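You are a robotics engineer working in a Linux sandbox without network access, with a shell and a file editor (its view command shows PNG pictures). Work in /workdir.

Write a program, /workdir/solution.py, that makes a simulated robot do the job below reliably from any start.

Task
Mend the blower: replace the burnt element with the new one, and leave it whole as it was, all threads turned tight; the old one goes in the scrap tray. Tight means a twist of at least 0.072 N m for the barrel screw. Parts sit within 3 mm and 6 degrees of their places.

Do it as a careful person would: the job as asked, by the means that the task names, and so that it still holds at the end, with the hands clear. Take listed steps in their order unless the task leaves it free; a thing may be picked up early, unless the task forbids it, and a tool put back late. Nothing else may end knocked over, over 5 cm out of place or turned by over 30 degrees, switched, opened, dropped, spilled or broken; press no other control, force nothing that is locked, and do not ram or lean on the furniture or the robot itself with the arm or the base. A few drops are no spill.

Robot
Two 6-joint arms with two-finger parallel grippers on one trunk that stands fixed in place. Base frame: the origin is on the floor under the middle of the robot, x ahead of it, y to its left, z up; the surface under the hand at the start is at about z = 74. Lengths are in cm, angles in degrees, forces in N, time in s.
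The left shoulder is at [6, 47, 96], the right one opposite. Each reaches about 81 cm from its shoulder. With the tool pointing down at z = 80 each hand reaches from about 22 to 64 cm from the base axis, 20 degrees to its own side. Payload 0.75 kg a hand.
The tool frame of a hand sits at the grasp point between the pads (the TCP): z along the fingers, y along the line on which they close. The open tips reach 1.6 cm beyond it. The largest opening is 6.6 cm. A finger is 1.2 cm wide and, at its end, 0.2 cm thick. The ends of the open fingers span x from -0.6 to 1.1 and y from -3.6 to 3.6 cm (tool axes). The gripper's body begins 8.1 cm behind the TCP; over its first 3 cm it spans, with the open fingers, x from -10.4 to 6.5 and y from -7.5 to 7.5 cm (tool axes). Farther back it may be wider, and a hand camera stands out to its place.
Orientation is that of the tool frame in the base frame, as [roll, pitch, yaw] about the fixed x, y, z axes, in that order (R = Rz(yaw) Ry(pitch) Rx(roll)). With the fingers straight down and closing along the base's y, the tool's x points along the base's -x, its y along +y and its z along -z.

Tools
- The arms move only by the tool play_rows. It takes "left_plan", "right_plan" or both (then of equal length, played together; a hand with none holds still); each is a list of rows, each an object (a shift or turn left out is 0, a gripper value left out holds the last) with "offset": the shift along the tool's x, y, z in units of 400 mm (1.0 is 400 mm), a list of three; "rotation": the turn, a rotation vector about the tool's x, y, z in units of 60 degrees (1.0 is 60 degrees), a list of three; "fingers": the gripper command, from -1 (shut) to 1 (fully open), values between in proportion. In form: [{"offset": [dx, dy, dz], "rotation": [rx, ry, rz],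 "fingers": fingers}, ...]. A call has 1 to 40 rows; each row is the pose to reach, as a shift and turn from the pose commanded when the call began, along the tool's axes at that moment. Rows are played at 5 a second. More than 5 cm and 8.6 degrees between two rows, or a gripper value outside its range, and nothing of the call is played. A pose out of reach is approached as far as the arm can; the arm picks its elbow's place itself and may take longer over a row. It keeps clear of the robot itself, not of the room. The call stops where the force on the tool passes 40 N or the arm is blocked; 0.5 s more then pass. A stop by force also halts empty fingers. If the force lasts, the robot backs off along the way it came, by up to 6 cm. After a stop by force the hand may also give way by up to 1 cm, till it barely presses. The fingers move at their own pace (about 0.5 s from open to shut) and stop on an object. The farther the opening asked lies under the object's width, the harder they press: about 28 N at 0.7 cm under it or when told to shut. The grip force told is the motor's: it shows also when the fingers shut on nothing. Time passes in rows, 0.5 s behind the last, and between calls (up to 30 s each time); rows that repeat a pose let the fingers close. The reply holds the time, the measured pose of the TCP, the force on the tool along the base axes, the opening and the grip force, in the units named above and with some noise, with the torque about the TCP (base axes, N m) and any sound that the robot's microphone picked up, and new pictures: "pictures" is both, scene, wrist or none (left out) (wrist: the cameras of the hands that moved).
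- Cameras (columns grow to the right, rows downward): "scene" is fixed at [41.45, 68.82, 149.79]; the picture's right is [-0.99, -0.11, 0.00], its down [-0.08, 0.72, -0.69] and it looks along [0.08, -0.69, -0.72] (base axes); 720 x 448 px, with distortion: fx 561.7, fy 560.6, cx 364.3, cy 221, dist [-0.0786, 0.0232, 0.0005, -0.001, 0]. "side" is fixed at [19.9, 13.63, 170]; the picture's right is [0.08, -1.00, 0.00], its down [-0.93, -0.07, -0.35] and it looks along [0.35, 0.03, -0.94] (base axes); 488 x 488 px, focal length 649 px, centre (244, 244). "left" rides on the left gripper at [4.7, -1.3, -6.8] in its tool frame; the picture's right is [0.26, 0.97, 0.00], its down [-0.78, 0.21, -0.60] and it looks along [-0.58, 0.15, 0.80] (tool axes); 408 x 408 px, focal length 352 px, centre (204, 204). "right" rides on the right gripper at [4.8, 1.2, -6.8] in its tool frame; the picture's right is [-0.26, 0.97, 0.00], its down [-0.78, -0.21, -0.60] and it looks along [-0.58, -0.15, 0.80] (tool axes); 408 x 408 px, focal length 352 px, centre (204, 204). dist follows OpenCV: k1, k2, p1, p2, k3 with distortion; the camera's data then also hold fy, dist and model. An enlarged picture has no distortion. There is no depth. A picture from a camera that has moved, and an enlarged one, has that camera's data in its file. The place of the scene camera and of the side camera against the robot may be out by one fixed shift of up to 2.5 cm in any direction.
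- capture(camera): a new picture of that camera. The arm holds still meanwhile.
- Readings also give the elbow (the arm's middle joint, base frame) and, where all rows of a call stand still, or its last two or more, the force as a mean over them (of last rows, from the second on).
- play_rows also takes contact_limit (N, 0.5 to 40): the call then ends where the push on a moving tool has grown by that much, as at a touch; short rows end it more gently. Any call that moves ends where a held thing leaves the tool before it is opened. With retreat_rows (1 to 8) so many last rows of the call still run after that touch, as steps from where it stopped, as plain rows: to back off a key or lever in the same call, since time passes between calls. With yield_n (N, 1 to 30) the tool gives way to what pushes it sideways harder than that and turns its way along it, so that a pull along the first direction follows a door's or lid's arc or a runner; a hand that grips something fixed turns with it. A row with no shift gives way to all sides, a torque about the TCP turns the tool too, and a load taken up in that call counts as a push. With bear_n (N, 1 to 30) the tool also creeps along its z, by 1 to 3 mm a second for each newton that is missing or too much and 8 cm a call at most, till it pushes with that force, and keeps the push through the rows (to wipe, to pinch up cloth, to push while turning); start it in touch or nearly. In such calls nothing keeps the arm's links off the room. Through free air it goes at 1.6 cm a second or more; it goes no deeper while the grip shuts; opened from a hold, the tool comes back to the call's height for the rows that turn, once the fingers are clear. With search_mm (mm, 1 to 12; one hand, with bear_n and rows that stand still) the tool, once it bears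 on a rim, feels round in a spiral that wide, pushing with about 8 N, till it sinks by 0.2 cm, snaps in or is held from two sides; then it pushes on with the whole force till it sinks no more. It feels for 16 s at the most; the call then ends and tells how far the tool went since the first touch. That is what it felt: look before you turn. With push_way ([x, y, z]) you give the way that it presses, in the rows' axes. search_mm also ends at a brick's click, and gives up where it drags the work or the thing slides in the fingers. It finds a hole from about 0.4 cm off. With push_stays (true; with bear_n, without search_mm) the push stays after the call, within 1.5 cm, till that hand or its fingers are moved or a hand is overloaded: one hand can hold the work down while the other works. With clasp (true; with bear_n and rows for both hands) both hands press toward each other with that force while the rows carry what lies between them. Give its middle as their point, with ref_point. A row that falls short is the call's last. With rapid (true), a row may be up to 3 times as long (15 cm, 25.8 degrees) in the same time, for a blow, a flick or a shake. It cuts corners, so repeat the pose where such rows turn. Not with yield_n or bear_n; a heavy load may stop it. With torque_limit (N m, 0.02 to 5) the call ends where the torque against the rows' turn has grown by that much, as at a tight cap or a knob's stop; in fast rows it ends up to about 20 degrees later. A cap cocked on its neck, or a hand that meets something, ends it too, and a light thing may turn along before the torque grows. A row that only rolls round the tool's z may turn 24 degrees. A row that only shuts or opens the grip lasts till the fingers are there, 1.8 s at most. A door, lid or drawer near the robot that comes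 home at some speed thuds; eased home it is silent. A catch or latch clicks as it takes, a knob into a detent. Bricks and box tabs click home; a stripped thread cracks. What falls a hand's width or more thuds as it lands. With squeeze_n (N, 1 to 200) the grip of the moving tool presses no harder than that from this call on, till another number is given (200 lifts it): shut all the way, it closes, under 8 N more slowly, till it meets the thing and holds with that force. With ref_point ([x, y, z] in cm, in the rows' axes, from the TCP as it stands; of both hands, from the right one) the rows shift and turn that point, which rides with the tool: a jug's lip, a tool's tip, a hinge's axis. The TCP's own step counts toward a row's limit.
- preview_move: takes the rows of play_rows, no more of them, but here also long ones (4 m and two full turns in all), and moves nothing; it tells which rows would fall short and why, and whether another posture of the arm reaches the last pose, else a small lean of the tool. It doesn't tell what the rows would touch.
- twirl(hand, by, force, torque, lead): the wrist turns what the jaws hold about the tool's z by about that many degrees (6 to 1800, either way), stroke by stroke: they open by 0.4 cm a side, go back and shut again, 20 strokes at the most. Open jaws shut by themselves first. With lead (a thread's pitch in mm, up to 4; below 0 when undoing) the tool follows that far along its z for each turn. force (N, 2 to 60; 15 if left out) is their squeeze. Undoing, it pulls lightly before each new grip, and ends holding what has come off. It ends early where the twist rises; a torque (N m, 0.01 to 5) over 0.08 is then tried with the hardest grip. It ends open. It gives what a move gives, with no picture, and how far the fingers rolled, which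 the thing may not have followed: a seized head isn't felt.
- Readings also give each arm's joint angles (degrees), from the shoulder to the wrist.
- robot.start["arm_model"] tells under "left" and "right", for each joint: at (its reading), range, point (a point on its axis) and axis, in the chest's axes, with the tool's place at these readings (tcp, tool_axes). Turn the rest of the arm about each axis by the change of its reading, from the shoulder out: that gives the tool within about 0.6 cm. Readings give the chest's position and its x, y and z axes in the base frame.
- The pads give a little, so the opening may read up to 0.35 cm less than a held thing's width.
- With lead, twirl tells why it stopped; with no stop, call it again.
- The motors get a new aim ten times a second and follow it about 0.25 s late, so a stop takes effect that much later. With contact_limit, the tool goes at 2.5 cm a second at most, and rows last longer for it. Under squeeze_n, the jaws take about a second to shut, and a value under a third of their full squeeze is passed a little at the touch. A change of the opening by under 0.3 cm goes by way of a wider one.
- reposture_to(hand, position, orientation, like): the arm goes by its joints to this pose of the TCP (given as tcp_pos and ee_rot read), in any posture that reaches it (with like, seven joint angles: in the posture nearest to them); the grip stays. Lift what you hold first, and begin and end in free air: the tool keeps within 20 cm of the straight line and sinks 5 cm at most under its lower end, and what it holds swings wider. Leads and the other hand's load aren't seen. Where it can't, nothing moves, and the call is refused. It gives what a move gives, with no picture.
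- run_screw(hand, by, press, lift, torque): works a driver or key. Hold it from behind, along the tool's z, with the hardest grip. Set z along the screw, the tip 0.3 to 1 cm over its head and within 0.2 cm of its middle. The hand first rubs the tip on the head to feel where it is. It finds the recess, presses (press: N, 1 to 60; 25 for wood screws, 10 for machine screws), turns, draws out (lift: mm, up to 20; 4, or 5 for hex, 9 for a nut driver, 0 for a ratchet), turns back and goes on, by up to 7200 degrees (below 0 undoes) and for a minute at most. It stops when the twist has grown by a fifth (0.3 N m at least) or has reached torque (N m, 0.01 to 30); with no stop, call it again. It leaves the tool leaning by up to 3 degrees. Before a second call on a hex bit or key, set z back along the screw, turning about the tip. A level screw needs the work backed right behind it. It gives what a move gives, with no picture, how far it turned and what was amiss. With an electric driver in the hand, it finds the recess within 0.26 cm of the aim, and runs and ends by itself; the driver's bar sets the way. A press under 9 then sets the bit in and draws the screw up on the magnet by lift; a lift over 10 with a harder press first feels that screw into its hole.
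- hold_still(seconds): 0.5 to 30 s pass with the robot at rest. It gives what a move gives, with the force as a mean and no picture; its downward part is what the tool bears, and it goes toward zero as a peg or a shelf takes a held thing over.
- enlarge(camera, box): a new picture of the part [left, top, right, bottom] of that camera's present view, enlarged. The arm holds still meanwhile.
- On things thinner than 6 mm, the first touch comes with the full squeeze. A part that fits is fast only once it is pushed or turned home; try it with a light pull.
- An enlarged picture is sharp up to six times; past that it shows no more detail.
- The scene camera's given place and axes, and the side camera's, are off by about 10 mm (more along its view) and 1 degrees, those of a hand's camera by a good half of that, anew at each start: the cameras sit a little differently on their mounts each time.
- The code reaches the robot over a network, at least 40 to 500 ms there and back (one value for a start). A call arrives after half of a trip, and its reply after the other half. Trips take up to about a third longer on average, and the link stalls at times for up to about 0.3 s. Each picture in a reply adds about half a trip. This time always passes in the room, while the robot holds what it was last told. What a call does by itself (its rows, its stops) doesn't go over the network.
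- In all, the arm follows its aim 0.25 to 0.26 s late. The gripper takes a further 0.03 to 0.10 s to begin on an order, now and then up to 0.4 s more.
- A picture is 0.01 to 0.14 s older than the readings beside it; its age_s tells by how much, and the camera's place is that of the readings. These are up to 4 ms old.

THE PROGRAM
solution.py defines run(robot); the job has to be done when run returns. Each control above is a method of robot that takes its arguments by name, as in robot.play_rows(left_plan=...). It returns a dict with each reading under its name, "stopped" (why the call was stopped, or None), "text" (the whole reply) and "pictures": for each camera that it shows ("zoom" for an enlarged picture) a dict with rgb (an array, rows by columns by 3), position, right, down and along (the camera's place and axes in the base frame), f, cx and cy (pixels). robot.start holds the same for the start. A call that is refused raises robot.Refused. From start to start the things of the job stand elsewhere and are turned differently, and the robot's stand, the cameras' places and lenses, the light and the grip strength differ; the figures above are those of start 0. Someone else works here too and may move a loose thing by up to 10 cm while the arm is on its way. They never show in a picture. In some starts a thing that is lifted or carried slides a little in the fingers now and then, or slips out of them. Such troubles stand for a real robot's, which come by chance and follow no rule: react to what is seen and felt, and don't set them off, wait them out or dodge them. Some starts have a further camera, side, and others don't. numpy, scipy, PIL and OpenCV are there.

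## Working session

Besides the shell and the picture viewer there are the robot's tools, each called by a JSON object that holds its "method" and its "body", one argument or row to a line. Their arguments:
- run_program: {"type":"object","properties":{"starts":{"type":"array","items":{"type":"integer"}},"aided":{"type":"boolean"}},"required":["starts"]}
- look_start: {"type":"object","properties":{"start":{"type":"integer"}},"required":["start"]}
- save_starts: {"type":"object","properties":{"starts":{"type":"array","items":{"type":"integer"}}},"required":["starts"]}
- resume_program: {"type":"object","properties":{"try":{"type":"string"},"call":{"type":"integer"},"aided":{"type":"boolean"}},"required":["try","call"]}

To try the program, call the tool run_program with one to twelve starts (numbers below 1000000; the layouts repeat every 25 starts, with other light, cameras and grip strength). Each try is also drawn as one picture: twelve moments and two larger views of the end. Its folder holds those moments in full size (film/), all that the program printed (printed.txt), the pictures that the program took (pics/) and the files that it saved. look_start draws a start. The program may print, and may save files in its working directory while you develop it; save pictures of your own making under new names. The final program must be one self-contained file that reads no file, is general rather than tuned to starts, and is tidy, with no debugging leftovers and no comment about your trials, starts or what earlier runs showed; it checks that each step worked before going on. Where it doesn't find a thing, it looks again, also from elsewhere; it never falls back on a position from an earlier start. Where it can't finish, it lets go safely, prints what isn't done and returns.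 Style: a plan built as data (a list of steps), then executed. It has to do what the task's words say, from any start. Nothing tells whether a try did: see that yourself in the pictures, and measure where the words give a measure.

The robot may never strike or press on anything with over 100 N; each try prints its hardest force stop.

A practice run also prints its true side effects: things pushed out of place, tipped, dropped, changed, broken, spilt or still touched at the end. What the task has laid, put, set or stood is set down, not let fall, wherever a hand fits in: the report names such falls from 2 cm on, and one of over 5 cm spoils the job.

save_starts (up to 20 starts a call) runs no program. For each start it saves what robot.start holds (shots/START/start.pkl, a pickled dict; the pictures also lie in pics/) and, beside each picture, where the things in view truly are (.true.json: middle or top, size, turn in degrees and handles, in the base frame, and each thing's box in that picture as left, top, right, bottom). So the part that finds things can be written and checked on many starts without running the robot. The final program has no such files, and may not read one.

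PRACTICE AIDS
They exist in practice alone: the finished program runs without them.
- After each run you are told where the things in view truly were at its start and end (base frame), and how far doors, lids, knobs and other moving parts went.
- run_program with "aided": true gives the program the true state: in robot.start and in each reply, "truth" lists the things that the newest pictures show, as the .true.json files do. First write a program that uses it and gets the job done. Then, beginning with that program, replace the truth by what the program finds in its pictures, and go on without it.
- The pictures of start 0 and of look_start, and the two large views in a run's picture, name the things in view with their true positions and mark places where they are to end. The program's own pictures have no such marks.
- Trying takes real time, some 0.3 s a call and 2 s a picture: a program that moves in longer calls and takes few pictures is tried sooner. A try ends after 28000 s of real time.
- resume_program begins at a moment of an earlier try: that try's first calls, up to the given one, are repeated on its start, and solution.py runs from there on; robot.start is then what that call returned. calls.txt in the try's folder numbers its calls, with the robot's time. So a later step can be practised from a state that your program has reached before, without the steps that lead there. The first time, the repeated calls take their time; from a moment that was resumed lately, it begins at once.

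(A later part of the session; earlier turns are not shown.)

```bash
cd /workdir; cat dev/src/a_motion.py dev/src/b_arm.py
```

```text
"""Mends the hand blower: strips it, swaps the burnt element and builds it up again.

Lengths are in cm and angles in degrees. Poses are (position, rotation matrix) in the base frame.
"""
import collections
import functools
import itertools

import cv2
import numpy as np
from scipy.spatial import cKDTree
from scipy.spatial.transform import Rotation

UPRIGHT = X, Y, Z = np.eye(3)
ORIGIN = np.zeros(3)


class Trouble(Exception):
    """A step did not work."""


# ---------------------------------------------------------------- geometry

def vec(*values):
    return np.array(values, float)


def norm(v):
    return float(np.linalg.norm(v))


def unit(v):
    v = np.asarray(v, float)
    return v / np.maximum(np.linalg.norm(v, axis=-1, keepdims=True), 1e-9)


def turn(rotvec):
    """The matrix of a rotation vector."""
    return cv2.Rodrigues(np.radians(np.asarray(rotvec, float)))[0]


def rotvec(R):
    return Rotation.from_matrix(R).as_rotvec(degrees=True)


def orthonormal(R):
    u, _, v = np.linalg.svd(np.asarray(R, float))
    return u @ v


def frame(z, x):
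    """Axes with this z, and an x as near to the given one as can be."""
    z = unit(z)
    x = unit(x - z * np.dot(x, z))
    return np.array([x, np.cross(z, x), z]).T


def swing(a, b):
    """The smallest rotation that takes direction a to direction b."""
    a, b = unit(a), unit(b)
    axis = np.cross(a, b)
    return turn(unit(axis) * np.degrees(np.arctan2(norm(axis), a @ b)))


def angle_between(a, b):
    return float(np.degrees(np.arccos(np.clip(unit(a) @ unit(b), -1, 1))))


def heading(angle):
    return vec(np.cos(np.radians(angle)), np.sin(np.radians(angle)), 0)


def bearing(v):
    return float(np.degrees(np.arctan2(v[1], v[0])))


def wrap(angle, period=360):
    return (angle + period / 2) % period - period / 2


def downward(camera_side):
    """Fingers straight down, with the hand camera toward this bearing."""
    return frame(-Z, heading(camera_side))


# ---------------------------------------------------------------- arms

# What is learnt of an arm: its joints' zero offsets, their flex under weight,
# the place of the camera on the hand, and a local shift and turn of the hand.
OFFSETS, FLEX, MOUNT, LOCAL = (slice(k, k + 6) for k in (0, 6, 12, 18))
ARM_ERRORS = 24


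class Link:
    """Passes calls on to the robot and keeps the newest readings."""

    def __init__(self, robot):
        self.robot = robot
        self.readings = robot.start

    def call(self, name, **arguments):
        reply = getattr(self.robot, name)(**arguments)
        if "left_tcp_pos" in reply:
            self.readings = reply
        return reply


class Chain:
    """Kinematics of the six joints of an arm."""

    JOINTS = [0, 1, 3, 4, 5, 6]

    def __init__(self, start, side):
        model = start["arm_model"][side]
        chest = np.array(start["chest position"], float).round(0)
        self.home = np.array(model["at"])[self.JOINTS]
        self.limits = np.array(model["range"])[self.JOINTS]
        self.points = np.array(model["point"])[self.JOINTS] + chest
        self.axes = unit(np.array(model["axis"])[self.JOINTS])
        self.tcp = np.array(model["tcp"]) + chest
        self.tool_axes = orthonormal(np.array(model["tool_axes"]).T)
        self.shoulder, elbow, wrist = self.points[[1, 2, 4]]
        self.wrist = self.tool_axes.T @ (wrist - self.tcp)
        self.lengths = norm(elbow - self.shoulder), norm(wrist - elbow)
        self.zeros = np.zeros(6)
        self.zeros[:3] = self.home[:3] - vec(self.axes[0, 2] * bearing(wrist - self.shoulder),
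                                             0, angle_between(elbow - self.shoulder, wrist - elbow))
        self.zeros[1] -= np.degrees(np.arctan2((elbow - self.shoulder) @ heading(bearing(wrist - self.shoulder)),
                                               (elbow - self.shoulder)[2]))

    def links(self, q):
        """The tool's pose, and a point on and the direction of each joint's axis."""
        R, t, points, axes = np.eye(3), np.zeros(3), [], []
        for point, axis, angle in zip(self.points, self.axes, q - self.home):
            points.append(R @ point + t)
            axes.append(R @ axis)
            step = turn(axis * angle)
            t = t + R @ (point - step @ point)
            R = R @ step
        return R @ self.tcp + t, R @ self.tool_axes, np.array(points), np.array(axes)

    def forward(self, q):
        return self.links(q)[:2]

    def jacobian(self, q):
        p, _, points, axes = self.links(q)
        return np.vstack([np.radians(np.cross(axes, p - points).T), axes.T])

    def solve(self, p, R, near=None):
        """Joint angles for a pose, elbow up; None if it is out of reach.

        Of the two wrist postures it takes the one nearer to the given angles, else the unflipped.
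        """
        wrist = p + R @ self.wrist - self.shoulder
        reach = norm(wrist)
        upper, fore = self.lengths
        if not 20 < reach < upper + fore - 0.02:
            return None
        bend = np.degrees(np.arccos((reach ** 2 - upper ** 2 - fore ** 2) / (2 * upper * fore)))
        lift = np.degrees(np.arctan2(wrist[2], np.hypot(*wrist[:2]))
                          + np.arcsin(fore * np.sin(np.radians(bend)) / reach))
        q = vec(self.axes[0, 2] * bearing(wrist), 90 - lift, bend, 0, 0, 0) + self.zeros
        _, plain, _, axes = self.links(q)
        basis = frame(axes[3], np.cross(axes[4], axes[3]))
        M = basis.T @ R @ plain.T @ basis
        first, pitch = np.degrees([np.arctan2(M[1, 2], M[0, 2]), np.arccos(np.clip(M[2, 2], -1, 1))])
        last = np.degrees(np.arctan2(M[2, 1], -M[2, 0])) * np.sign(axes[5] @ axes[3])
        postures = [vec(first, pitch, last), vec(wrap(first + 180), -pitch, wrap(last + 180))]
        if near is None:
            q[3:] = min(postures, key=lambda w: abs(w[0]))
        else:
            postures = [near[3:] + wrap(w - near[3:]) for w in postures]
            q[3:] = min(postures, key=lambda w: norm(w - near[3:]))
        return self.polish(p, R, q)

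    def polish(self, p, R, q, damping=1e-5):
        for _ in range(2):
            at, axes = self.forward(q)
            J = self.jacobian(q)
            q = q + np.linalg.solve(J.T @ J + damping * np.eye(6),
                                    J.T @ np.r_[p - at, rotvec(R @ axes.T)])
        return q

    def allows(self, q, margin=3):
        return q is not None and bool(np.all(q > self.limits[:, 0] + margin)
                                      and np.all(q < self.limits[:, 1] - margin))

    def gravity(self, q):
        """The weight that each joint bears, as a lever arm of the hand's weight."""
        p, R, points, axes = self.links(q)
        masses = [(1, 1.2, (points[1] + points[2]) / 2), (2, 1.0, (points[2] + points[4]) / 2),
                  (5, 1.0, p + R @ vec(-1.5, 0, -12))]
        return np.array([sum(mass * axes[j] @ np.cross(at - points[j], -Z)
                             for last, mass, at in masses if j <= last) for j in range(6)])


class Arm:
    """One arm, moved in true poses: its readings are corrected by what its camera has seen.

    The joints trail their command by the sag under gravity and by a band of friction.
    The arm tracks that lead and adds it to what it commands.
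    """

    SAG = vec(0, -0.013, -0.0104, -0.01, -0.012, 0)
    FRICTION = vec(0.15, 0.27, 0.3, 0.18, 0.24, 0.18)
    FRICTION_UNDER_LOAD = vec(0, 0.0056, 0.0035, 0, 0.005, 0)
    OPENING = 6.6

    def __init__(self, link, side):
        self.link, self.side = link, side
        self.chain = Chain(link.robot.start, side)
        self.play_state = np.zeros(6)
        self.errors = np.zeros(ARM_ERRORS)

    def read(self, name):
        return self.link.readings[f"{self.side}_{name}"]

    @property
    def gap(self):
        return self.read("finger_gap")

    @property
    def q(self):
        """The joint angles as read, refined with the pose as read."""
        coarse = np.array(self.read("joint angles"))[Chain.JOINTS]
        p, R = self.chain.forward(coarse)
        axes = Rotation.from_euler("xyz", self.read("ee_rot"), degrees=True).as_matrix()
        weight = vec(5, 5, 5, 1, 1, 1)
        J = self.chain.jacobian(coarse) * weight[:, None]
        miss = np.r_[self.read("tcp_pos") - p, rotvec(axes @ R.T)] * weight
        return coarse + np.linalg.solve(J.T @ J + np.eye(6), J.T @ miss)

    def pose_at(self, q, errors=None):
        errors = self.errors if errors is None else errors
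        p, R = self.chain.forward(q + errors[OFFSETS] + errors[FLEX] * self.chain.gravity(q))
        return p + errors[LOCAL][:3], turn(errors[LOCAL][3:]) @ R

    def pose(self):
        return self.pose_at(self.q)

    def point(self, in_tool):
        p, R = self.pose()
        return p + R @ in_tool

    def joints_for(self, p, R, near=None):
        """The readings at which the tool truly has this pose; None if it cannot."""
        errors = self.errors
        q = self.chain.solve(p - errors[LOCAL][:3], turn(-errors[LOCAL][3:]) @ R, near)
        if q is None:
            return None
        q = q - errors[OFFSETS] - errors[FLEX] * self.chain.gravity(q)
        return q if self.chain.allows(q) and q[2] > 14 else None

    def reach(self, p, R, near=None):
        q = self.joints_for(p, R, near)
        if q is None:
            raise Trouble(f"the {self.side} arm cannot reach {np.round(p, 1)}")
        return q

    def lean(self, p, R, about):
        """The least turn about p that brings a pose within reach; this point of the tool is at p."""
        lever, back = R @ (self.chain.wrist - about), self.chain.shoulder - p
        most = sum(self.chain.lengths) * np.cos(np.radians(19 + self.errors[OFFSETS][2]) / 2) - 0.12
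        cosine = (back @ back + lever @ lever - most ** 2) / (2 * norm(back) * norm(lever))
        spare = np.degrees(np.arccos(np.clip(cosine, -1, 1))) - angle_between(lever, back)
        return unit(np.cross(lever, back)) * max(-spare, 0)

    def leaned(self, p, R, about):
        return turn(self.lean(p, R, about)) @ R

    def lead(self, q):
        """The middle and the half width of the band in which the command may lie at rest."""
        weight = self.chain.gravity(q)
        return self.SAG * weight, self.FRICTION + self.FRICTION_UNDER_LOAD * np.abs(weight)

    def command(self, q, play_state):
        sag, band = self.lead(q)
        return q + sag + band * play_state

    def play(self, path, free=True, boost=1.0, hold=0, fingers=None, **options):
        """Plays one call along these joint angles. Not free: the tool may lean on something."""
        start = self.q
        origin, axes = last = self.chain.forward(self.command(start, self.play_state))
        state = np.clip(self.play_state, -1.3, 1.3) if free else self.play_state
        anchor, rows = start, []
        for q in path:
            moves = np.abs(q - anchor) > 0.03
            way = np.sign(q - anchor)
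            state = np.where(moves & (state * way < 1), state + boost * (way - state), state)
            anchor = np.where(moves, q, anchor)
            p, R = self.chain.forward(self.command(q, state))
            spin = rotvec(last[1].T @ R)
            parts = int(np.ceil(max(norm(p - last[0]) / 4.8, norm(spin) / 8.3, 1e-6)))
            for share in np.arange(1, parts + 1) / parts:
                rows.append({"offset": (axes.T @ (last[0] + (p - last[0]) * share - origin) / 40).tolist(),
                             "rotation": (rotvec(axes.T @ last[1] @ turn(spin * share)) / 60).tolist()})
            last = p, R
        rows += [dict(rows[-1]) for _ in range(hold)]
        if fingers is not None:
            for row in rows:
                row["fingers"] = 2 * fingers / self.OPENING - 1
        reply = self.link.call("play_rows", **{f"{self.side}_plan": rows}, **options)
        end = self.q
        sag, band = self.lead(end)
        if reply["stopped"]:
            self.play_state = np.clip(-sag / band, -1.2, 1.2)
            return reply
        self.play_state = state + (path[-1] - end) / band
        if free:
            driven = (np.abs(end - start) > 0.15) & (np.abs(state) > 0.5) | (np.ptp(path, axis=0) > 1)
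            self.play_state = np.where(driven, 0.7 * np.sign(state) + 0.3 * self.play_state, self.play_state)
            self.play_state = np.clip(self.play_state, -1.5, 1.5)
        return reply

    def follow(self, path, **options):
        """Plays a path of any length, and fails where the arm is stopped unasked."""
        calls = int(np.ceil(len(path) / 22))
        for part in np.array_split(np.array(path), calls):
            reply = self.play(list(part), **options)
            if reply["stopped"]:
                if "contact_limit" not in options and "torque_limit" not in options:
                    raise Trouble(f"the {self.side} arm was stopped: {reply['stopped']}")
                break
        return reply

    def line(self, p, R, about, step):
        """A joint path on which a point of the tool goes straight to p."""
        q = self.q
        p0, R0 = self.pose_at(q)
        p0 = p0 + R0 @ about
        spin = rotvec(R @ R0.T)
        count = int(np.ceil(max(norm(p - p0) / step, norm(spin) / 6.5, 1e-6)))
        path = []
        for share in np.arange(1, count + 1) / count:
            at = p0 + (p - p0) * share
            axes = self.leaned(at, turn(spin * share) @ R0, about)
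            q = self.reach(at - axes @ about, axes, q)
            path.append(q)
        return path

    def move(self, p, R, about=ORIGIN, step=3.0, **options):
        return self.follow(self.line(p, R, about, step), **options)

    def shift(self, by, about=ORIGIN, **options):
        return self.move(self.point(about) + by, self.pose()[1], about, **options)

    def sweep(self, target, **options):
        """Goes to these joint angles, all joints together."""
        q = self.q
        probes = [self.chain.forward(q + (target - q) * share) for share in np.linspace(0, 1, 13)]
        pace = max(max(norm(a[0] - b[0]) / 3.4, norm(rotvec(a[1].T @ b[1])) / 6.5)
                   for a, b in zip(probes, probes[1:]))
        count = int(np.ceil(12 * pace + 1e-6))
        return self.follow([q + (target - q) * k / count for k in range(1, count + 1)], **options)

    def nudge(self, p, R, about=ORIGIN, free=True, **options):
        """One small step that puts a point of the tool at p, with as few joints as it takes."""
        q = self.q
        at, axes = self.pose_at(q)
        R, lever = self.leaned(p, R, about), axes @ about
        J = self.chain.jacobian(q)
        J[:3] += np.radians(np.cross(J[3:].T, lever).T)
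        weight = vec(1, 1, 0.5, 0.06, 0.06, 0.06)
        miss = np.r_[p - at - lever, rotvec(R @ axes.T)] * weight
        J = J * weight[:, None]
        used = np.ones(6, bool)
        while True:
            step = np.zeros(6)
            step[used] = np.linalg.solve(J[:, used].T @ J[:, used] + 4e-4 * np.eye(used.sum()), J[:, used].T @ miss)
            slight = np.where(used, np.abs(step) * np.maximum(np.linalg.norm(J, axis=0), 0.2), np.inf)
            if slight.min() > 0.045 or used.sum() == 1:
                break
            used[slight.argmin()] = False
        return self.play([q + step], free=free, boost=0.8, **options)

    def settle(self, p, R, about=ORIGIN, within=0.08, tries=8):
        """Brings a point of the tool to p, within this distance sideways."""
        R = self.leaned(p, R, about)
        for _ in range(tries):
            at, axes = self.pose()
            miss = p - at - axes @ about
            if norm(miss[:2]) < within and abs(miss[2]) < 0.12 + within and norm(rotvec(R @ axes.T)) < 1.2:
                break
            self.nudge(p, R, about)

    def go(self, p, R, about=ORIGIN, within=0.15, step=3.0):
        self.move(p, R, about, step)
        self.settle(p, R, about, within)

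    def roll(self, by, step=22, hold=0, **options):
        """Turns the last joint alone; positive is clockwise, seen from behind the hand."""
        count = int(np.ceil(abs(by) / step))
        rows = [{"rotation": [0, 0, by * min(k / count, 1) / 60]} for k in range(1, count + hold + 1)]
        return self.link.call("play_rows", **{f"{self.side}_plan": rows}, **options)

    def set_fingers(self, opening, rows=2, **options):
        row = {"fingers": 2 * opening / self.OPENING - 1}
        return self.link.call("play_rows", **{f"{self.side}_plan": [row] * rows}, **options)
```

```bash
cd /workdir; cat dev/src/c_shapes.py dev/src/d_models.py
```

```text
# ---------------------------------------------------------------- shapes

# What sets a surface off from its surroundings: a mix of red, green and blue that is higher on it.
ANY, PALE, DARK, WARM, COOL, GREEN, NOT_GREEN, NONE = range(8)
TONES = np.array([[0.58, 0.58, 0.58], [0.58, 0.58, 0.58], [-0.58, -0.58, -0.58], [1, 0, -1], [-1, 0, 1],
                  [-1, 1, 0], [1, -1, 0]], np.float32)


def circle(corners=48):
    angles = np.linspace(0, 2 * np.pi, corners, endpoint=False)
    return np.c_[np.cos(angles), np.sin(angles)]


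def oblong(length, width, corner=0.01):
    """The outline of a rectangle with rounded corners."""
    angles = np.radians([[quarter + part for part in (0, 30, 60, 90)] for quarter in (0, 90, 180, 270)])
    centres = vec([1, 1], [-1, 1], [-1, -1], [1, -1]) * (vec(length, width) / 2 - corner)
    return (centres[:, None] + corner * np.dstack([np.cos(angles), np.sin(angles)])).reshape(-1, 2)


def skin(rings, tone, marks=(), solid=True):
    """The faces and edges of a surface through a stack of rings, listed from its foot to its top.

    The tone is that of its outline. Marks name the rings that also show where they are not on the
    outline, each with the tone of what follows it. A solid surface hides what lies behind it.
    """
    rings, marks = np.asarray(rings, float), dict(marks)
    count, corners = rings.shape[:2]
    beside = np.roll(rings, -1, axis=1)
    quads = np.stack([rings[:-1], beside[:-1], beside[1:], rings[1:]], axis=2).reshape(-1, 4, 3)
    face = np.arange(len(quads)).reshape(count - 1, corners)
    below, above = np.vstack([face[:1], face]), np.vstack([face, face[-1:]])
    onward = np.gradient((rings + beside) / 2, axis=0)
    return {"quads": quads, "solid": np.full(len(quads), solid),
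            "ends": np.vstack([np.stack([rings, beside], 2).reshape(-1, 2, 3), quads[:, [0, 3]]]),
            "faces": np.vstack([np.c_[below.ravel(), above.ravel()],
                                np.c_[np.roll(face, 1, axis=1).ravel(), face.ravel()]]),
            "onward": np.vstack([onward.reshape(-1, 3), np.zeros((len(quads), 3))]),
            "mark": np.r_[np.repeat([marks.get(k, NONE) for k in range(count)], corners),
                          np.full(len(quads), NONE)],
            "tone": np.full(count * corners + len(quads), tone)}


def loft(outline, profile, tone, at=(0, 0), solid=True):
    """A surface made of one outline at several sizes: the profile lists (scale, z) or (scale, z, mark)."""
    rings = [np.c_[outline * level[0] + at, np.full(len(outline), level[1])] for level in profile]
    return skin(rings, tone, {k: level[2] for k, level in enumerate(profile) if len(level) > 2}, solid)


def lathe(profile, tone, at=(0, 0), solid=True):
    return loft(circle(48 if max(level[0] for level in profile) > 0.6 else 16), profile, tone, at, solid)


def spot(radius, at, z):
    """A dark hole in a level face."""
    return lathe([(radius, z, DARK), (0, z)], NONE, at, solid=False)


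def rim(outer, inner, z):
    """The pale end face of a tube."""
    return lathe([(outer, z, PALE), (inner, z, DARK)], NONE, solid=False)


def placed(part, R, at):
    return {**part, "quads": part["quads"] @ R.T + at, "ends": part["ends"] @ R.T + at, "onward": part["onward"] @ R.T}


class Model:
    """The surfaces of one rigid thing."""

    def __init__(self, *skins):
        first = np.cumsum([0] + [len(part["quads"]) for part in skins])
        self.faces = np.vstack([part["faces"] + shift for part, shift in zip(skins, first)])
        self.quads, self.solid, self.ends, self.onward, self.mark, self.tone = (
            np.concatenate([part[key] for part in skins])
            for key in ("quads", "solid", "ends", "onward", "mark", "tone"))
        self.normals = unit(np.cross(self.quads[:, 2] - self.quads[:, 0], self.quads[:, 3] - self.quads[:, 1]))
        self.top = self.quads[..., 2].max()
        self.middle = Z * self.top / 2

    def cloud(self):
        """Points all over the surface; closer together near the origin."""
        quads = self.quads[self.solid]
        points = []
        for a, b, c, d in quads:
            spacing = np.clip(0.1 * min(map(norm, (a, b, c, d))), 0.3, 1)
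            u = np.linspace(0, 1, int(max(norm(b - a), norm(c - d)) / spacing) + 2)[:, None, None]
            v = np.linspace(0, 1, int(max(norm(d - a), norm(c - b)) / spacing) + 2)[:, None]
            points.append(((a + u * (b - a)) * (1 - v) + (d + u * (c - d)) * v).reshape(-1, 3))
        points = np.vstack(points)
        return points[np.unique(np.round(points / 0.3), axis=0, return_index=True)[1]]

    def facing(self, eye):
        return np.sum(self.normals * (eye - self.quads[:, 0]), axis=1) > 0

    def edges(self, eye):
        """The edges that show from this point: their ends, the way out across them and their tone."""
        front = self.facing(eye)[self.faces]
        outline = front[:, 0] != front[:, 1]
        tone = np.where(outline, self.tone, np.where(front[:, 0], self.mark, NONE))
        outward = np.where(outline[:, None], self.normals[self.faces].sum(axis=1), -self.onward)
        shown = (tone != NONE) & (np.linalg.norm(self.ends[:, 1] - self.ends[:, 0], axis=1) > 1e-3)
        return self.ends[shown], outward[shown], tone[shown]


def hidden(points, quads, margin=0.12):
    """Which points, seen from the origin, lie behind one of these faces (which face the origin)."""
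    if not len(quads) or not len(points):
        return np.zeros(len(points), bool)
    rays = unit(points).astype(np.float32)
    sides = np.cross(quads, np.roll(quads, -1, axis=1)).astype(np.float32)
    inside = np.ones((len(rays), len(quads)), bool)
    for k in range(4):
        inside &= rays @ sides[:, k].T <= 0
    ray, face = np.nonzero(inside)
    normals = np.cross(quads[face, 2] - quads[face, 0], quads[face, 3] - quads[face, 1])
    slope = np.minimum(np.sum(normals * rays[ray], axis=1), -1e-9)
    depth = np.sum(normals * quads[face, 0], axis=1) / slope
    behind = (depth > 0) & (depth < np.linalg.norm(points[ray], axis=1) - margin)
    return np.bincount(ray[behind], minlength=len(points)) > 0


# ---------------------------------------------------------------- the kit

# The kit's own frame has x along the blower's handle. Each part of the stack has its origin at
# the middle of its foot, the blower at the middle of the plate on which the stack stands.
PLATE_HEIGHT = 9.5
SCREW_HOLES = vec(0, 3.1, 0), vec(0, -3.1, 0)
BAR_TOP = vec(-11.55, 17.05, 0.6)
MAT_CORNERS = vec(-18.5, -42), vec(15.5, 42)
TRAY_FLOOR = 0.4
TABLE_HEIGHT = 74.9
BEYOND_MAT = np.array([(21 + 0.6 * z, y, z) for y in range(-44, 45, 2) for z in range(0, 22, 2)], float)


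def board_model():
    parts = [loft(oblong(33.9, 83.8), [(1, 0, GREEN), (0, 0)], NONE, (-1.5, 0), solid=False),
             loft(oblong(1.77, 6.8, 0.4), [(0, 0), (1, 0), (1, 0.6), (0, 0.6)], WARM, BAR_TOP[:2])]
    parts += [spot(0.225, BAR_TOP[:2] + (0, y), 0.6) for y in (-2.2, 2.2)]
    for x in (6.53, -1.5):
        parts.append(loft(oblong(3.2, 3.2, 0.4), [(0, 0), (1, 0), (1, 0.97), (0, 0.97)], WARM, (x, -16.05)))
        parts += [spot(0.18, (x + hole, -16.05), 0.97) for hole in (-0.6, 0.6)]
    return Model(*parts)


def blower_model():
    handle = loft(oblong(4.07, 3.39, 1.07), [(1, 4.2), (1, 12.88), (0.87, 13.64), (0.62, 13.97), (0, 13.97)], WARM)
    parts = [loft(oblong(12.95, 13.95, 0.34), [(0, -9.5), (1, -9.5), (1, -8.48), (0, -8.48)], NOT_GREEN),
             lathe([(4.5, -8.48), (4.5, -6.85), (3.84, -6.85)], NONE),
             lathe([(3.84, -6.85, WARM), (4.1, -5.52), (4.1, -1.19, COOL)], WARM),
             lathe([(4.1, -1.19), (4.1, 0), (0, 0)], ANY),
             placed(handle, turn([0, 90, 0]), vec(0, 0, -4.15)),
             loft(oblong(1.98, 1.05, 0.15), [(0, -1.94), (1, -1.94), (1, -1.54), (0, -1.54)], NOT_GREEN, (6.33, 0))]
    for side in (-1, 1):
        parts += [spot(0.255, (0, 3.1 * side), 0), spot(0.17, (0.6 * side, 0), 0)]
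        parts += [lathe([(0, 0), (0.245, 0), (0.245, 0.18), (0.12, 0.33), (0, 0.33)], DARK, (1.4 * side, y))
                  for y in (-2.6, 2.6)]
    return Model(*parts)


def pins(tone):
    return [lathe([(0, -0.9), (0.07, -0.87), (0.11, -0.78), (0.11, 0)], tone, (x, 0)) for x in (-0.6, 0.6)]


def element_model(tone, pin_tone):
    return Model(lathe([(0, 0), (1.1, 0), (1.155, 0.06), (1.155, 0.83), (0.98, 0.84)], tone),
                 lathe([(0.98, 0.83), (0.98, 4.59)], tone),
                 lathe([(0.98, 4.58), (1.145, 4.59), (1.145, 5.04), (0.99, 5.2), (0, 5.2)], tone), *pins(pin_tone))


def sleeve_model():
    """The sleeve with the diffuser that sits on it."""
    return Model(lathe([(0, 0), (1.38, 0), (1.38, 5.77, COOL)], WARM),
                 lathe([(1.4, 5.77), (1.4, 6.64), (1.27, 6.8), (0, 6.8)], ANY), spot(0.14, (0, 0), 6.8))


def barrel_model():
    ear = vec([1.09, 3.16], [0.61, 3.635], [-0.61, 3.635], [-1.09, 3.16])
    return Model(lathe([(1.65, 0.35), (1.65, 7.42), (1.57, 7.5)], NONE), rim(1.57, 1.44, 7.5),
                 lathe([(1.44, 7.5), (1.44, 0)], NONE),
                 lathe([(1.44, 0), (1.96, 0), (1.96, 0.35, PALE), (1.65, 0.35)], PALE),
                 loft(np.vstack([ear, -ear]), [(1, 0), (1, 0.39, PALE), (0.45, 0.39)], PALE),
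                 *[lathe([(0.45, 0.39), (0.45, 0.8), (0, 0.8)], NONE, hole[:2]) for hole in SCREW_HOLES])


def guard_model():
    return Model(lathe([(3.9, 0), (4.1, 0), (4.1, 1.17), (2.23, 2.7), (2.25, 5.42), (1.87, 5.8)], DARK),
                 lathe([(1.87, 5.8), (1.745, 5.8, DARK)], NONE), lathe([(1.745, 5.8), (1.745, 2.7)], NONE))


def nozzle_model():
    return Model(lathe([(0, 0), (1.42, 0), (1.42, 0.6), (1.64, 0.6), (1.64, 2.0), (0.71, 3.41), (0.785, 4.39, PALE),
                        (0.61, 4.4, DARK), (0, 4.4)], ANY))


def driver_model():
    """It stands on its tip. The shaft mirrors what is round it, so its outline is not used."""
    outline = np.sign(circle(32)) * np.abs(circle(32)) ** 0.77 * (0.953, 1)
    return Model(lathe([(0, 0), (0.12, 0), (0.3, 0.38), (0.3, 1.56, PALE)], DARK), lathe([(0.3, 1.56), (0.3, 10.29)], NONE),
                 loft(outline, [(0, 10.29), (0.94, 10.29), (1.19, 10.5), (1.295, 10.8), (1.29, 11.3), (1.195, 12.1),
                                (1.235, 12.69, COOL)], WARM),
                 loft(outline, [(1.235, 12.69), (1.38, 13.5), (1.56, 14.7), (1.585, 16.2), (1.6, 18.77, WARM)], ANY),
                 loft(outline, [(1.6, 18.77), (1.595, 19.7), (1.275, 20.1), (0.95, 20.32), (0.7, 20.4), (0, 20.4)], WARM))


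def tray_model():
    outer, inner = oblong(12, 9, 0.72), oblong(11.5, 8.5, 0.5)
    rings = [np.c_[outline, np.full(len(outline), z)] for outline, z in (
        (0 * outer, 0), (0.94 * outer, 0), (outer, 2.8), (inner, 2.8), (0.94 * inner, TRAY_FLOOR), (0 * inner, TRAY_FLOOR))]
    return Model(skin(rings[:4], NOT_GREEN), skin(rings[3:], NONE))


def hand_model(gap):
    """The two fingers, the gripper's body and the camera, in the tool's frame."""
    knuckle = vec([2.6, 0.6, -8.1], [2.6, 4.4, -8.1], [-3.75, 4.4, -8.1], [-3.75, 0.6, -8.1])
    middle = vec([1.397, 0.394, -2], [1.397, 1.78, -2], [-1.589, 1.78, -2], [-1.589, 0.354, -2])
    tip = vec([0.686, 0, 1.6], [0.686, 0.163, 1.6], [-0.309, 0.163, 1.6], [-0.309, 0, 1.6])
    parts = [loft(oblong(16.9, 15), [(0, -14), (1, -14), (1, -8.1), (0, -8.1)], NONE, (-1.95, 0)),
             loft(oblong(5, 8), [(0, -12), (1, -12), (1, -5), (0, -5)], NONE, (5.8, 0)),
             lathe([(0, -23), (4, -23), (4, -14)], NONE)]
    for side in (1, -1):
        rings = ((np.array([knuckle, middle, tip, [tip.mean(axis=0)] * 4]) + Y * gap / 2) * (1, side, 1))[:, ::side]
        parts += [skin(rings[:2], NONE), skin(rings[1:], DARK)]
    return Model(*parts)


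MODELS = {"board": board_model(), "blower": blower_model(), "burnt element": element_model(DARK, NONE),
          "new element": element_model(PALE, WARM), "sleeve": sleeve_model(), "barrel": barrel_model(),
          "guard": guard_model(), "nozzle": nozzle_model(), "driver": driver_model(), "tray": tray_model()}
PINS = Model(*pins(WARM))
```

```bash
cd /workdir; cat dev/src/e_vision.py dev/src/f_world.py
```

```text
# ---------------------------------------------------------------- pictures

# The faces that may hide something. A dark edge does not show before a hand, either.
Screen = collections.namedtuple("Screen", "things hands")
NO_SCREEN = Screen(np.zeros((0, 4, 3)), np.zeros((0, 4, 3)))


class View:
    """One picture, and the fitting of a model's edges to it. Poses are in the camera's frame."""

    def __init__(self, picture):
        self.rgb = picture["rgb"].astype(np.float32)
        self.f = picture["f"]
        self.centre = vec(picture["cx"], picture["cy"]) - 0.5
        self.size = vec(*self.rgb.shape[1::-1])
        self.random = np.random.default_rng(0)
        self.slope_maps = {}

    def project(self, points):
        return self.centre + self.f * points[..., :2] / np.maximum(points[..., 2:], 0.5)

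    def ray(self, pixels):
        flat = (np.asarray(pixels, float) - self.centre) / self.f
        return unit(np.concatenate([flat, np.ones(flat.shape[:-1] + (1,))], axis=-1))

    def within(self, pixels, border=0):
        return np.all((pixels > border) & (pixels < self.size - 1 - border), axis=-1)

    def colours(self, pixels):
        flat = pixels.reshape(len(pixels), -1, 2).astype(np.float32)
        found = cv2.remap(self.rgb, flat, None, cv2.INTER_LINEAR, borderMode=cv2.BORDER_REPLICATE)
        return found.reshape(pixels.shape[:-1] + (3,))

    def trace(self, model, p, R, screen, border=3, most=500):
        """Points along the model's visible edges: in its own frame, with their normals and tones."""
        eye = -R.T @ p
        ends, outward, tone = model.edges(eye)
        seen = ends @ R.T + p
        span = np.linalg.norm(seen[:, 1] - seen[:, 0], axis=1)
        pieces = np.ceil(span / 0.5).astype(int)
        edge = np.repeat(np.arange(len(ends)), pieces)
        rank = np.arange(len(edge)) - np.repeat(np.cumsum(pieces) - pieces, pieces)
        shares = (rank[:, None] + [0, 1]) / pieces[edge, None]
        parts = ends[edge, :1] + shares[..., None] * (ends[edge, 1:] - ends[edge, :1])
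        seen = parts @ R.T + p
        pixels = self.project(seen)
        way = pixels[:, 1] - pixels[:, 0]
        length = np.linalg.norm(way, axis=1) * (seen[..., 2].min(axis=1) > 1.5)
        length *= self.within(pixels[:, 0], -20) | self.within(pixels[:, 1], -20)
        run = np.r_[0, np.cumsum(length)]
        stations = np.arange(1, run[-1], max(2.5, run[-1] / most))
        part = np.searchsorted(run, stations) - 1
        share = ((stations - run[part]) / length[part])[:, None]
        local = parts[part, 0] * (1 - share) + parts[part, 1] * share
        points = local @ R.T + p
        normals = unit(way[part, ::-1] * [1, -1])
        out = self.project(points + 0.01 * unit(outward[edge[part]]) @ R.T) - self.project(points)
        normals *= np.where(np.sum(normals * out, axis=1) < 0, -1, 1)[:, None]
        own = model.quads[model.solid & model.facing(eye)] @ R.T + p
        keep = self.within(self.project(points), border) & ~hidden(points, own)
        aside = np.c_[normals, np.zeros(len(points))] * points[:, 2:] * 3.5 / self.f
        for side in (-1, 1):
            keep[keep] = ~hidden((points + side * aside)[keep], np.concatenate(screen), 0.25)
        tones = tone[edge[part]]
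        dim = keep & np.isin(tones, (ANY, DARK, NOT_GREEN))
        keep[dim] = ~hidden(50 * (points + aside / 2)[dim], screen.hands)
        return local[keep], normals[keep], tones[keep]

    def shifts(self, points, pivot):
        """How the points' pixels move with a shift of the model and a turn about the pivot."""
        x, y, z = points.T
        lens = self.f / z[:, None, None] * np.stack([np.c_[z / z, 0 * z, -x / z], np.c_[0 * z, z / z, -y / z]], 1)
        return np.concatenate([lens, np.radians(np.cross((points - pivot)[:, None], lens))], axis=2)

    def slopes(self, blur):
        if blur not in self.slope_maps:
            soft = cv2.GaussianBlur(self.rgb, (0, 0), blur) @ TONES.T
            self.slope_maps[blur] = np.stack(np.gradient(soft, axis=(1, 0)), axis=-1) * blur / 7
        return self.slope_maps[blur]

    def agreement(self, pixels, normals, tones, blur):
        """How well each of many placings of the same edge points lies on edges of the picture."""
        column, row = np.moveaxis(np.clip(pixels + 0.5, 0, self.size - 1).astype(int), -1, 0)
        slope = self.slopes(blur)[row, column, tones]
        across = -np.sum(slope * normals, axis=-1)
        along = np.abs(slope[..., 0] * normals[..., 1] - slope[..., 1] * normals[..., 0])
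        strength = np.maximum(np.where(tones == ANY, 0.7 * np.abs(across), across) - 0.6 * along, 0)
        return np.mean(strength / (1 + strength) * self.within(pixels), axis=-1)

    def search(self, model, p, R, spread, screen):
        """The shift and turn, among those that the spread allows, at which the model agrees best."""
        local, normals, tones = self.trace(model, p, R, screen, border=-20, most=220)
        if len(local) < 15:
            return np.zeros(6)
        points = local @ R.T + p
        root = np.linalg.cholesky(spread)
        J = self.shifts(points, p) @ root
        _, reach, modes = np.linalg.svd(J.reshape(-1, 6) / np.sqrt(len(points)), full_matrices=False)
        if reach[0] < 1:
            return np.zeros(6)
        J = (J @ modes.T).reshape(-1, 6).astype(np.float32)
        pixels = self.project(points).astype(np.float32)
        count = int(np.clip(60 * np.prod(np.maximum(reach / 2.5, 1)), 400, 6000))
        trials = 1.3 * self.random.standard_normal((count, 6))
        for blur in (3, 3, 2, 2, 1, 1) if reach[0] > 4 else (2, 1, 1):
            placed = pixels + (trials.astype(np.float32) @ J.T).reshape(len(trials), -1, 2)
            score = self.agreement(placed, normals, tones, blur) - 0.002 * np.sum(trials ** 2, axis=1)
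            best = trials[np.argsort(-score)[:30]]
            steps = np.minimum(0.9 * blur / np.maximum(reach, 1e-6), 0.5)
            trials = np.vstack([best, np.repeat(best, 20, axis=0) + steps * self.random.standard_normal((600, 6))])
        return root @ modes.T @ best[0]

    def scan(self, model, places, R):
        """How well the model agrees with the picture at each of these places, turned as given."""
        seen = self.within(self.project(places), 8) & (places[:, 2] > 3)
        scores = np.zeros(len(places))
        if not seen.any():
            return scores
        cells = (self.project(places) // 110) @ (1, 100)
        for cell in np.unique(cells[seen]):
            group = seen & (cells == cell)
            local, normals, tones = self.trace(model, places[group].mean(axis=0), R, NO_SCREEN, -500, 110)
            if len(local) >= 15:
                pixels = self.project((places[group, None] + local @ R.T).astype(np.float32))
                scores[group] = self.agreement(pixels, normals, tones, 3)
        return scores

    def nearest_edges(self, pixels, normals, tones, reach):
        """How far along its normal each point's edge lies, and how strong it is."""
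        steps = np.arange(-reach - 2, reach + 2.01, 0.5)
        line = pixels[:, None] + steps[:, None] * normals[:, None]
        along = normals[:, None, ::-1] * [1, -1]
        profile = sum(self.colours(line + k * along) for k in (-1, 0, 1)) / 3
        kernel = vec(1, 2.6, 3, 1.9, 0, -1.9, -3, -2.6, -1) / 19.7
        fall = np.lib.stride_tricks.sliding_window_view(profile, 9, axis=1) @ kernel
        steps = steps[4:-4]
        strength = np.where((tones == ANY)[:, None], np.linalg.norm(fall, axis=2),
                            np.einsum("nkc,nc->nk", fall, TONES[tones]))
        before, peak, after = strength[:, :-2], strength[:, 1:-1], strength[:, 2:]
        merit = np.sqrt(np.clip(peak, 0, 40)) * np.exp(-(steps[1:-1] / reach) ** 2)
        merit *= (peak >= before) & (peak > after)
        best = np.arange(len(pixels)), merit.argmax(axis=1)
        bend = np.minimum(before[best] - 2 * peak[best] + after[best], -1e-6)
        return steps[1:-1][best[1]] + 0.25 * (before[best] - after[best]) / bend, peak[best] * (merit[best] > 0)

    def fit(self, model, p, R, spread, screen):
        """Fits a model that is expected at this pose, give or take the spread (a covariance).

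        Returns its shift and turn, their covariance, the share of its edges found, and their number.
        """
        change, prior = self.search(model, p, R, spread, screen), np.linalg.inv(spread)
        for reach, retrace in ((5, True), (4, False), (3, True), (2.5, False), (2, False)):
            at, axes = p + change[:3], turn(change[3:]) @ R
            if retrace:
                local, normals, tones = self.trace(model, at, axes, screen)
                if len(local) < 15:
                    return np.zeros(6), spread, 0.0, len(local)
            points = local @ axes.T + at
            noise = np.hypot(0.45, 0.012 * self.f / points[:, 2])
            miss, strength = self.nearest_edges(self.project(points), normals, tones, reach + np.median(noise))
            J = np.einsum("ni,nij->nj", normals, self.shifts(points, at))
            miss, start = np.where(strength > 0, miss, 99), change
            for _ in range(4):
                left = (miss - J @ (change - start)) / noise
                trust = np.clip((strength - 1.5) / 6, 0, 1) / (1 + (left / (0.6 * reach)) ** 2) ** 2
                weight = trust / noise ** 2 * min(0.35, 60 / len(points))
                information = prior + (J.T * weight) @ J
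                change = np.linalg.solve(information, (J.T * weight) @ (miss + J @ start))
        found = (np.abs(left) < 2) & (strength > 3)
        return change, np.linalg.inv(information), float(found.mean()), len(points)


# ---------------------------------------------------------------- what is known

def play_about(pivot, effect):
    """Restates shifts and turns about a pivot (the columns) as shifts and turns about the origin."""
    return np.vstack([effect[:3] + np.radians(np.cross(pivot, effect[3:].T)).T, effect[3:]])


class Thing:
    """A rigid thing. Its pose is held in the frame of its parent: a thing, an arm, or the base (None)."""

    def __init__(self, name, model, slot):
        self.name, self.model, self.slot = name, model, slot
        self.parent = self.p = self.R = None


class World:
    """One Kalman filter over the errors of both arms and the poses of all things."""

    ARM_SPREAD = np.r_[1, 2, 2.5, 2, 2.5, 2, 0, [0.008] * 4, 0, 0.35, 0.35, 0.8, [0.45] * 3, [0.08] * 3, [0.15] * 3]

    def __init__(self, link):
        self.link = link
        self.left, self.right = self.arms = Arm(link, "left"), Arm(link, "right")
        self.slots = {arm: slice(k * ARM_ERRORS, (k + 1) * ARM_ERRORS) for k, arm in enumerate(self.arms)}
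        self.things = {name: Thing(name, model, slice(2 * ARM_ERRORS + 6 * k, 2 * ARM_ERRORS + 6 * k + 6))
                       for k, (name, model) in enumerate(MODELS.items())}
        self.spread = np.diag(np.r_[self.ARM_SPREAD, self.ARM_SPREAD, np.zeros(6 * len(MODELS))] ** 2)
        self.joints = {arm: arm.q for arm in self.arms}
        self.mounts = {}
        for arm in self.arms:
            p, R = arm.pose()
            at, axes = self.camera_as_read(link.robot.start["pictures"][arm.side])
            self.mounts[arm] = R.T @ (at - p), R.T @ axes

    def __getitem__(self, name):
        return self.things[name]

    @staticmethod
    def camera_as_read(picture):
        return vec(*picture["position"]), orthonormal(np.c_[picture["right"], picture["down"], picture["along"]])

    def put(self, thing, parent, p, R, spread, pivot=ORIGIN):
        """Starts afresh on a thing: its pose in its parent's frame, and how unsure that is."""
        thing.parent, thing.p, thing.R = parent, np.array(p, float), R
        self.spread[thing.slot, :] = self.spread[:, thing.slot] = 0
        self.loosen(thing, spread, pivot)

    def loosen(self, thing, spread, pivot=ORIGIN, axes=UPRIGHT):
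        """Allows that a thing has shifted, and turned about a point of its own (in its parent's axes)."""
        effect = play_about(thing.R @ pivot, np.kron(np.eye(2), axes) * spread)
        self.spread[thing.slot, thing.slot] += effect @ effect.T

    def relative(self, item, base):
        """The present pose of a thing or a hand in the frame of another."""
        self.catch_up()
        (p, R), (at, axes) = self.pose(item), self.pose(base)
        return axes.T @ (p - at), axes.T @ R

    def place_of(self, item, point=ORIGIN):
        p, R = self.relative(item, None)
        return p + R @ point

    def catch_up(self, arm=None, q=None):
        """Takes in the arms' readings. What was learnt of one posture fades as an arm leaves it."""
        for each in self.arms:
            joints = q if each is arm else each.q
            kept = np.exp(-norm((joints - self.joints[each]) * [1, 1, 1, 0.5, 0.5, 0.03]) / 40)
            local = np.arange(self.slots[each].start, self.slots[each].stop)[LOCAL]
            each.errors[LOCAL] *= kept
            self.spread[local, :] *= kept
            self.spread[:, local] *= kept
            self.spread[local, local] += (1 - kept ** 2) * self.ARM_SPREAD[LOCAL] ** 2
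            self.joints[each] = joints

    def pose(self, item, change=None):
        """The pose of a thing or a hand in the base frame, if the state were changed so."""
        change = np.zeros(len(self.spread)) if change is None else change
        if item is None:
            return np.zeros(3), np.eye(3)
        if isinstance(item, Arm):
            return item.pose_at(self.joints[item], item.errors + change[self.slots[item]])
        at, axes = self.pose(item.parent, change)
        own = change[item.slot]
        return at + axes @ (item.p + own[:3]), axes @ turn(own[3:]) @ item.R

    def camera(self, arm, change=None):
        change = np.zeros(len(self.spread)) if change is None else change
        p, R = self.pose(arm, change)
        error = (arm.errors + change[self.slots[arm]])[MOUNT]
        at, axes = self.mounts[arm]
        return p + R @ (at + axes @ error[:3]), R @ axes @ turn(error[3:])

    def seen_from(self, arm, item, change=None):
        (p, R), (eye, axes) = self.pose(item, change), self.camera(arm, change)
        return axes.T @ (p - eye), axes.T @ R

    def sensitivity(self, arm, item, change):
        """How a thing's pose before a camera changes with the state."""
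        p, R = self.seen_from(arm, item, change)
        owners, A = {arm}, np.zeros((6, len(change)))
        link = item
        while link is not None:
            owners.add(link)
            link = getattr(link, "parent", None)
        for owner in owners:
            slot = self.slots[owner] if isinstance(owner, Arm) else owner.slot
            for k in range(slot.start, slot.stop):
                probe = change.copy()
                probe[k] += 1e-3
                at, axes = self.seen_from(arm, item, probe)
                skew = axes @ R.T
                A[:, k] = np.r_[at - p, np.degrees([skew[2, 1], skew[0, 2], skew[1, 0]])] / 1e-3
        return p, R, A

    def screen(self, arm, view, but):
        """The faces of all else that may hide something from this camera."""
        def faces(item, model):
            p, R = self.seen_from(arm, item)
            quads = model.quads[model.solid & model.facing(-R.T @ p)] @ R.T + p
            pixels = view.project(quads)
            return quads[np.all((pixels.max(axis=1) > -25) & (pixels.min(axis=1) < view.size + 25), axis=1)
                         & (quads[..., 2].max(axis=1) > 0.5)
                         | (quads[..., 2].min(axis=1) < 0.5) & (quads[..., 2].max(axis=1) > 0.5)]

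        things = [faces(thing, thing.model) for thing in self.things.values() if thing.p is not None and thing is not but]
        hands = [faces(hand, hand_model(hand.gap)) for hand in self.arms if hand is not but]
        return Screen(np.concatenate([NO_SCREEN.things, *things]), np.concatenate(hands))

    def accept(self, arm, picture):
        """Makes a hand camera's picture the present one."""
        at, axes = self.camera_as_read(picture)
        R = axes @ self.mounts[arm][1].T
        self.catch_up(arm, arm.chain.polish(at - R @ self.mounts[arm][0], R, arm.q, damping=1e-3))
        return View(picture)

    def snap(self, arm, around=None, width=None):
        """A new picture; with a point and a width in cm, an enlarged one of that part."""
        if around is None:
            return self.accept(arm, self.link.call("capture", camera=arm.side)["pictures"][arm.side])
        self.catch_up()
        whole = View(self.link.robot.start["pictures"][arm.side])
        eye, axes = self.camera(arm)
        point = axes.T @ (around - eye)
        half = np.clip(whole.f * width / 2 / max(point[2], 1), 35, whole.size.min() / 2)
        middle = np.clip(whole.project(point), half, whole.size - half)
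        box = np.r_[middle - half, middle + half].round().astype(int).tolist()
        return self.accept(arm, self.link.call("enlarge", camera=arm.side, box=box)["pictures"]["zoom"])

    def observe(self, arm, view, item, needed=0.4):
        """Fits a thing, or a hand's fingers, in a picture; learns from it if enough of it is found.

        Returns the share of its edges that were found, or None if it is not in view.
        """
        model = hand_model(item.gap) if isinstance(item, Arm) else item.model
        change = np.zeros(len(self.spread))
        p, R, A = self.sensitivity(arm, item, change)
        jitter = np.diag(vec(0.008, 0.008, 0.02, 0.03, 0.03, 0.03) ** 2)
        spread = A @ self.spread @ A.T + jitter
        step, narrowed, found, count = view.fit(model, p, R, spread, self.screen(arm, view, item))
        if count < 15:
            return None
        if found < needed or step @ np.linalg.solve(spread, step) > 45:
            return min(found, 0.99 * needed)
        seen, seen_axes = p + step[:3], turn(step[3:]) @ R
        for attempt in range(2 if norm(step) > 1 else 1):
            if attempt:
                p, R, A = self.sensitivity(arm, item, change)
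            spread = A @ self.spread @ A.T + jitter
            gain = np.linalg.solve(spread, A @ self.spread).T
            change = gain @ (np.r_[seen - p, rotvec(seen_axes @ R.T)] + A @ change)
            if not attempt:
                learnt = np.linalg.inv(narrowed) - np.linalg.inv(spread)
        self.spread -= gain @ (spread - np.linalg.inv(np.linalg.inv(spread) + learnt)) @ gain.T
        self.spread = (self.spread + self.spread.T) / 2
        for each in self.arms:
            each.errors += change[self.slots[each]]
        for thing in self.things.values():
            if thing.p is not None:
                thing.p, thing.R = thing.p + change[thing.slot][:3], turn(change[thing.slot][3:]) @ thing.R
        return found

    def find(self, arm, view, thing, rests, centre, radius, depth=0.15):
        """Searches a picture for a thing that rests on the mat, around a place in its parent's frame.

        The rests list the ways it may rest: the height of its middle, and its axes.
        """
        base, base_axes = self.seen_from(arm, thing.parent)
        steps = np.arange(-radius, radius, 0.014 * norm(base + base_axes @ centre))
        grid = np.array([(x, y, 0) for x in steps for y in steps if np.hypot(x, y) < radius]) + centre * (1, 1, 0)
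        model, screen = thing.model, self.screen(arm, view, thing)
        scores = np.array([view.scan(model, base + (grid + height * Z - R @ model.middle) @ base_axes.T, base_axes @ R)
                           for height, R in rests])
        spread = vec(0.5 + depth / 2, 0.5 + depth / 2, depth, 1 + 2 * depth, 1 + 2 * depth, 6)
        best = 0.6, None, None
        for _ in range(6):
            way, place = np.unravel_index(scores.argmax(), scores.shape)
            height, R = rests[way]
            p = grid[place] + height * Z - R @ model.middle
            effect = np.kron(np.eye(2), base_axes) @ play_about(R @ model.middle, np.diag(spread))
            step, _, found, count = view.fit(model, base + base_axes @ p, base_axes @ R, effect @ effect.T, screen)
            whole = len(view.trace(model, base + base_axes @ p, base_axes @ R, NO_SCREEN, -500)[0])
            if count > 0.6 * whole and found > best[0]:
                best = found, p + base_axes.T @ step[:3] * (1, 1, 0), turn(base_axes.T @ step[3:] * Z) @ R
            alike = [norm(rotvec(R.T @ other)) < 50 for _, other in rests]
            scores[np.ix_(alike, np.linalg.norm(grid - grid[place], axis=1) < 2.5)] = 0
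        if best[1] is not None:
            self.put(thing, thing.parent, best[1], best[2], spread, model.middle)
        return best[1] is not None

    def pin_scores(self, arm, view, thing, flips):
        """How well an element's pins show for each way of turning it about its middle."""
        p, R = self.seen_from(arm, thing)
        model, screen, scores = thing.model, self.screen(arm, view, thing), []
        for flip in flips:
            at, axes = p + R @ (model.middle - flip @ model.middle), R @ flip
            body = model.quads[model.facing(-axes.T @ at) & (model.quads[..., 2].min(axis=1) >= 0)] @ axes.T + at
            _, _, found, count = view.fit(PINS, at, axes, np.diag(vec(0.04, 0.04, 0.04, 1, 1, 1) ** 2),
                                          Screen(np.concatenate([screen.things, body]), screen.hands))
            scores.append(found * count / (count + 30))
        return np.array(scores)
```

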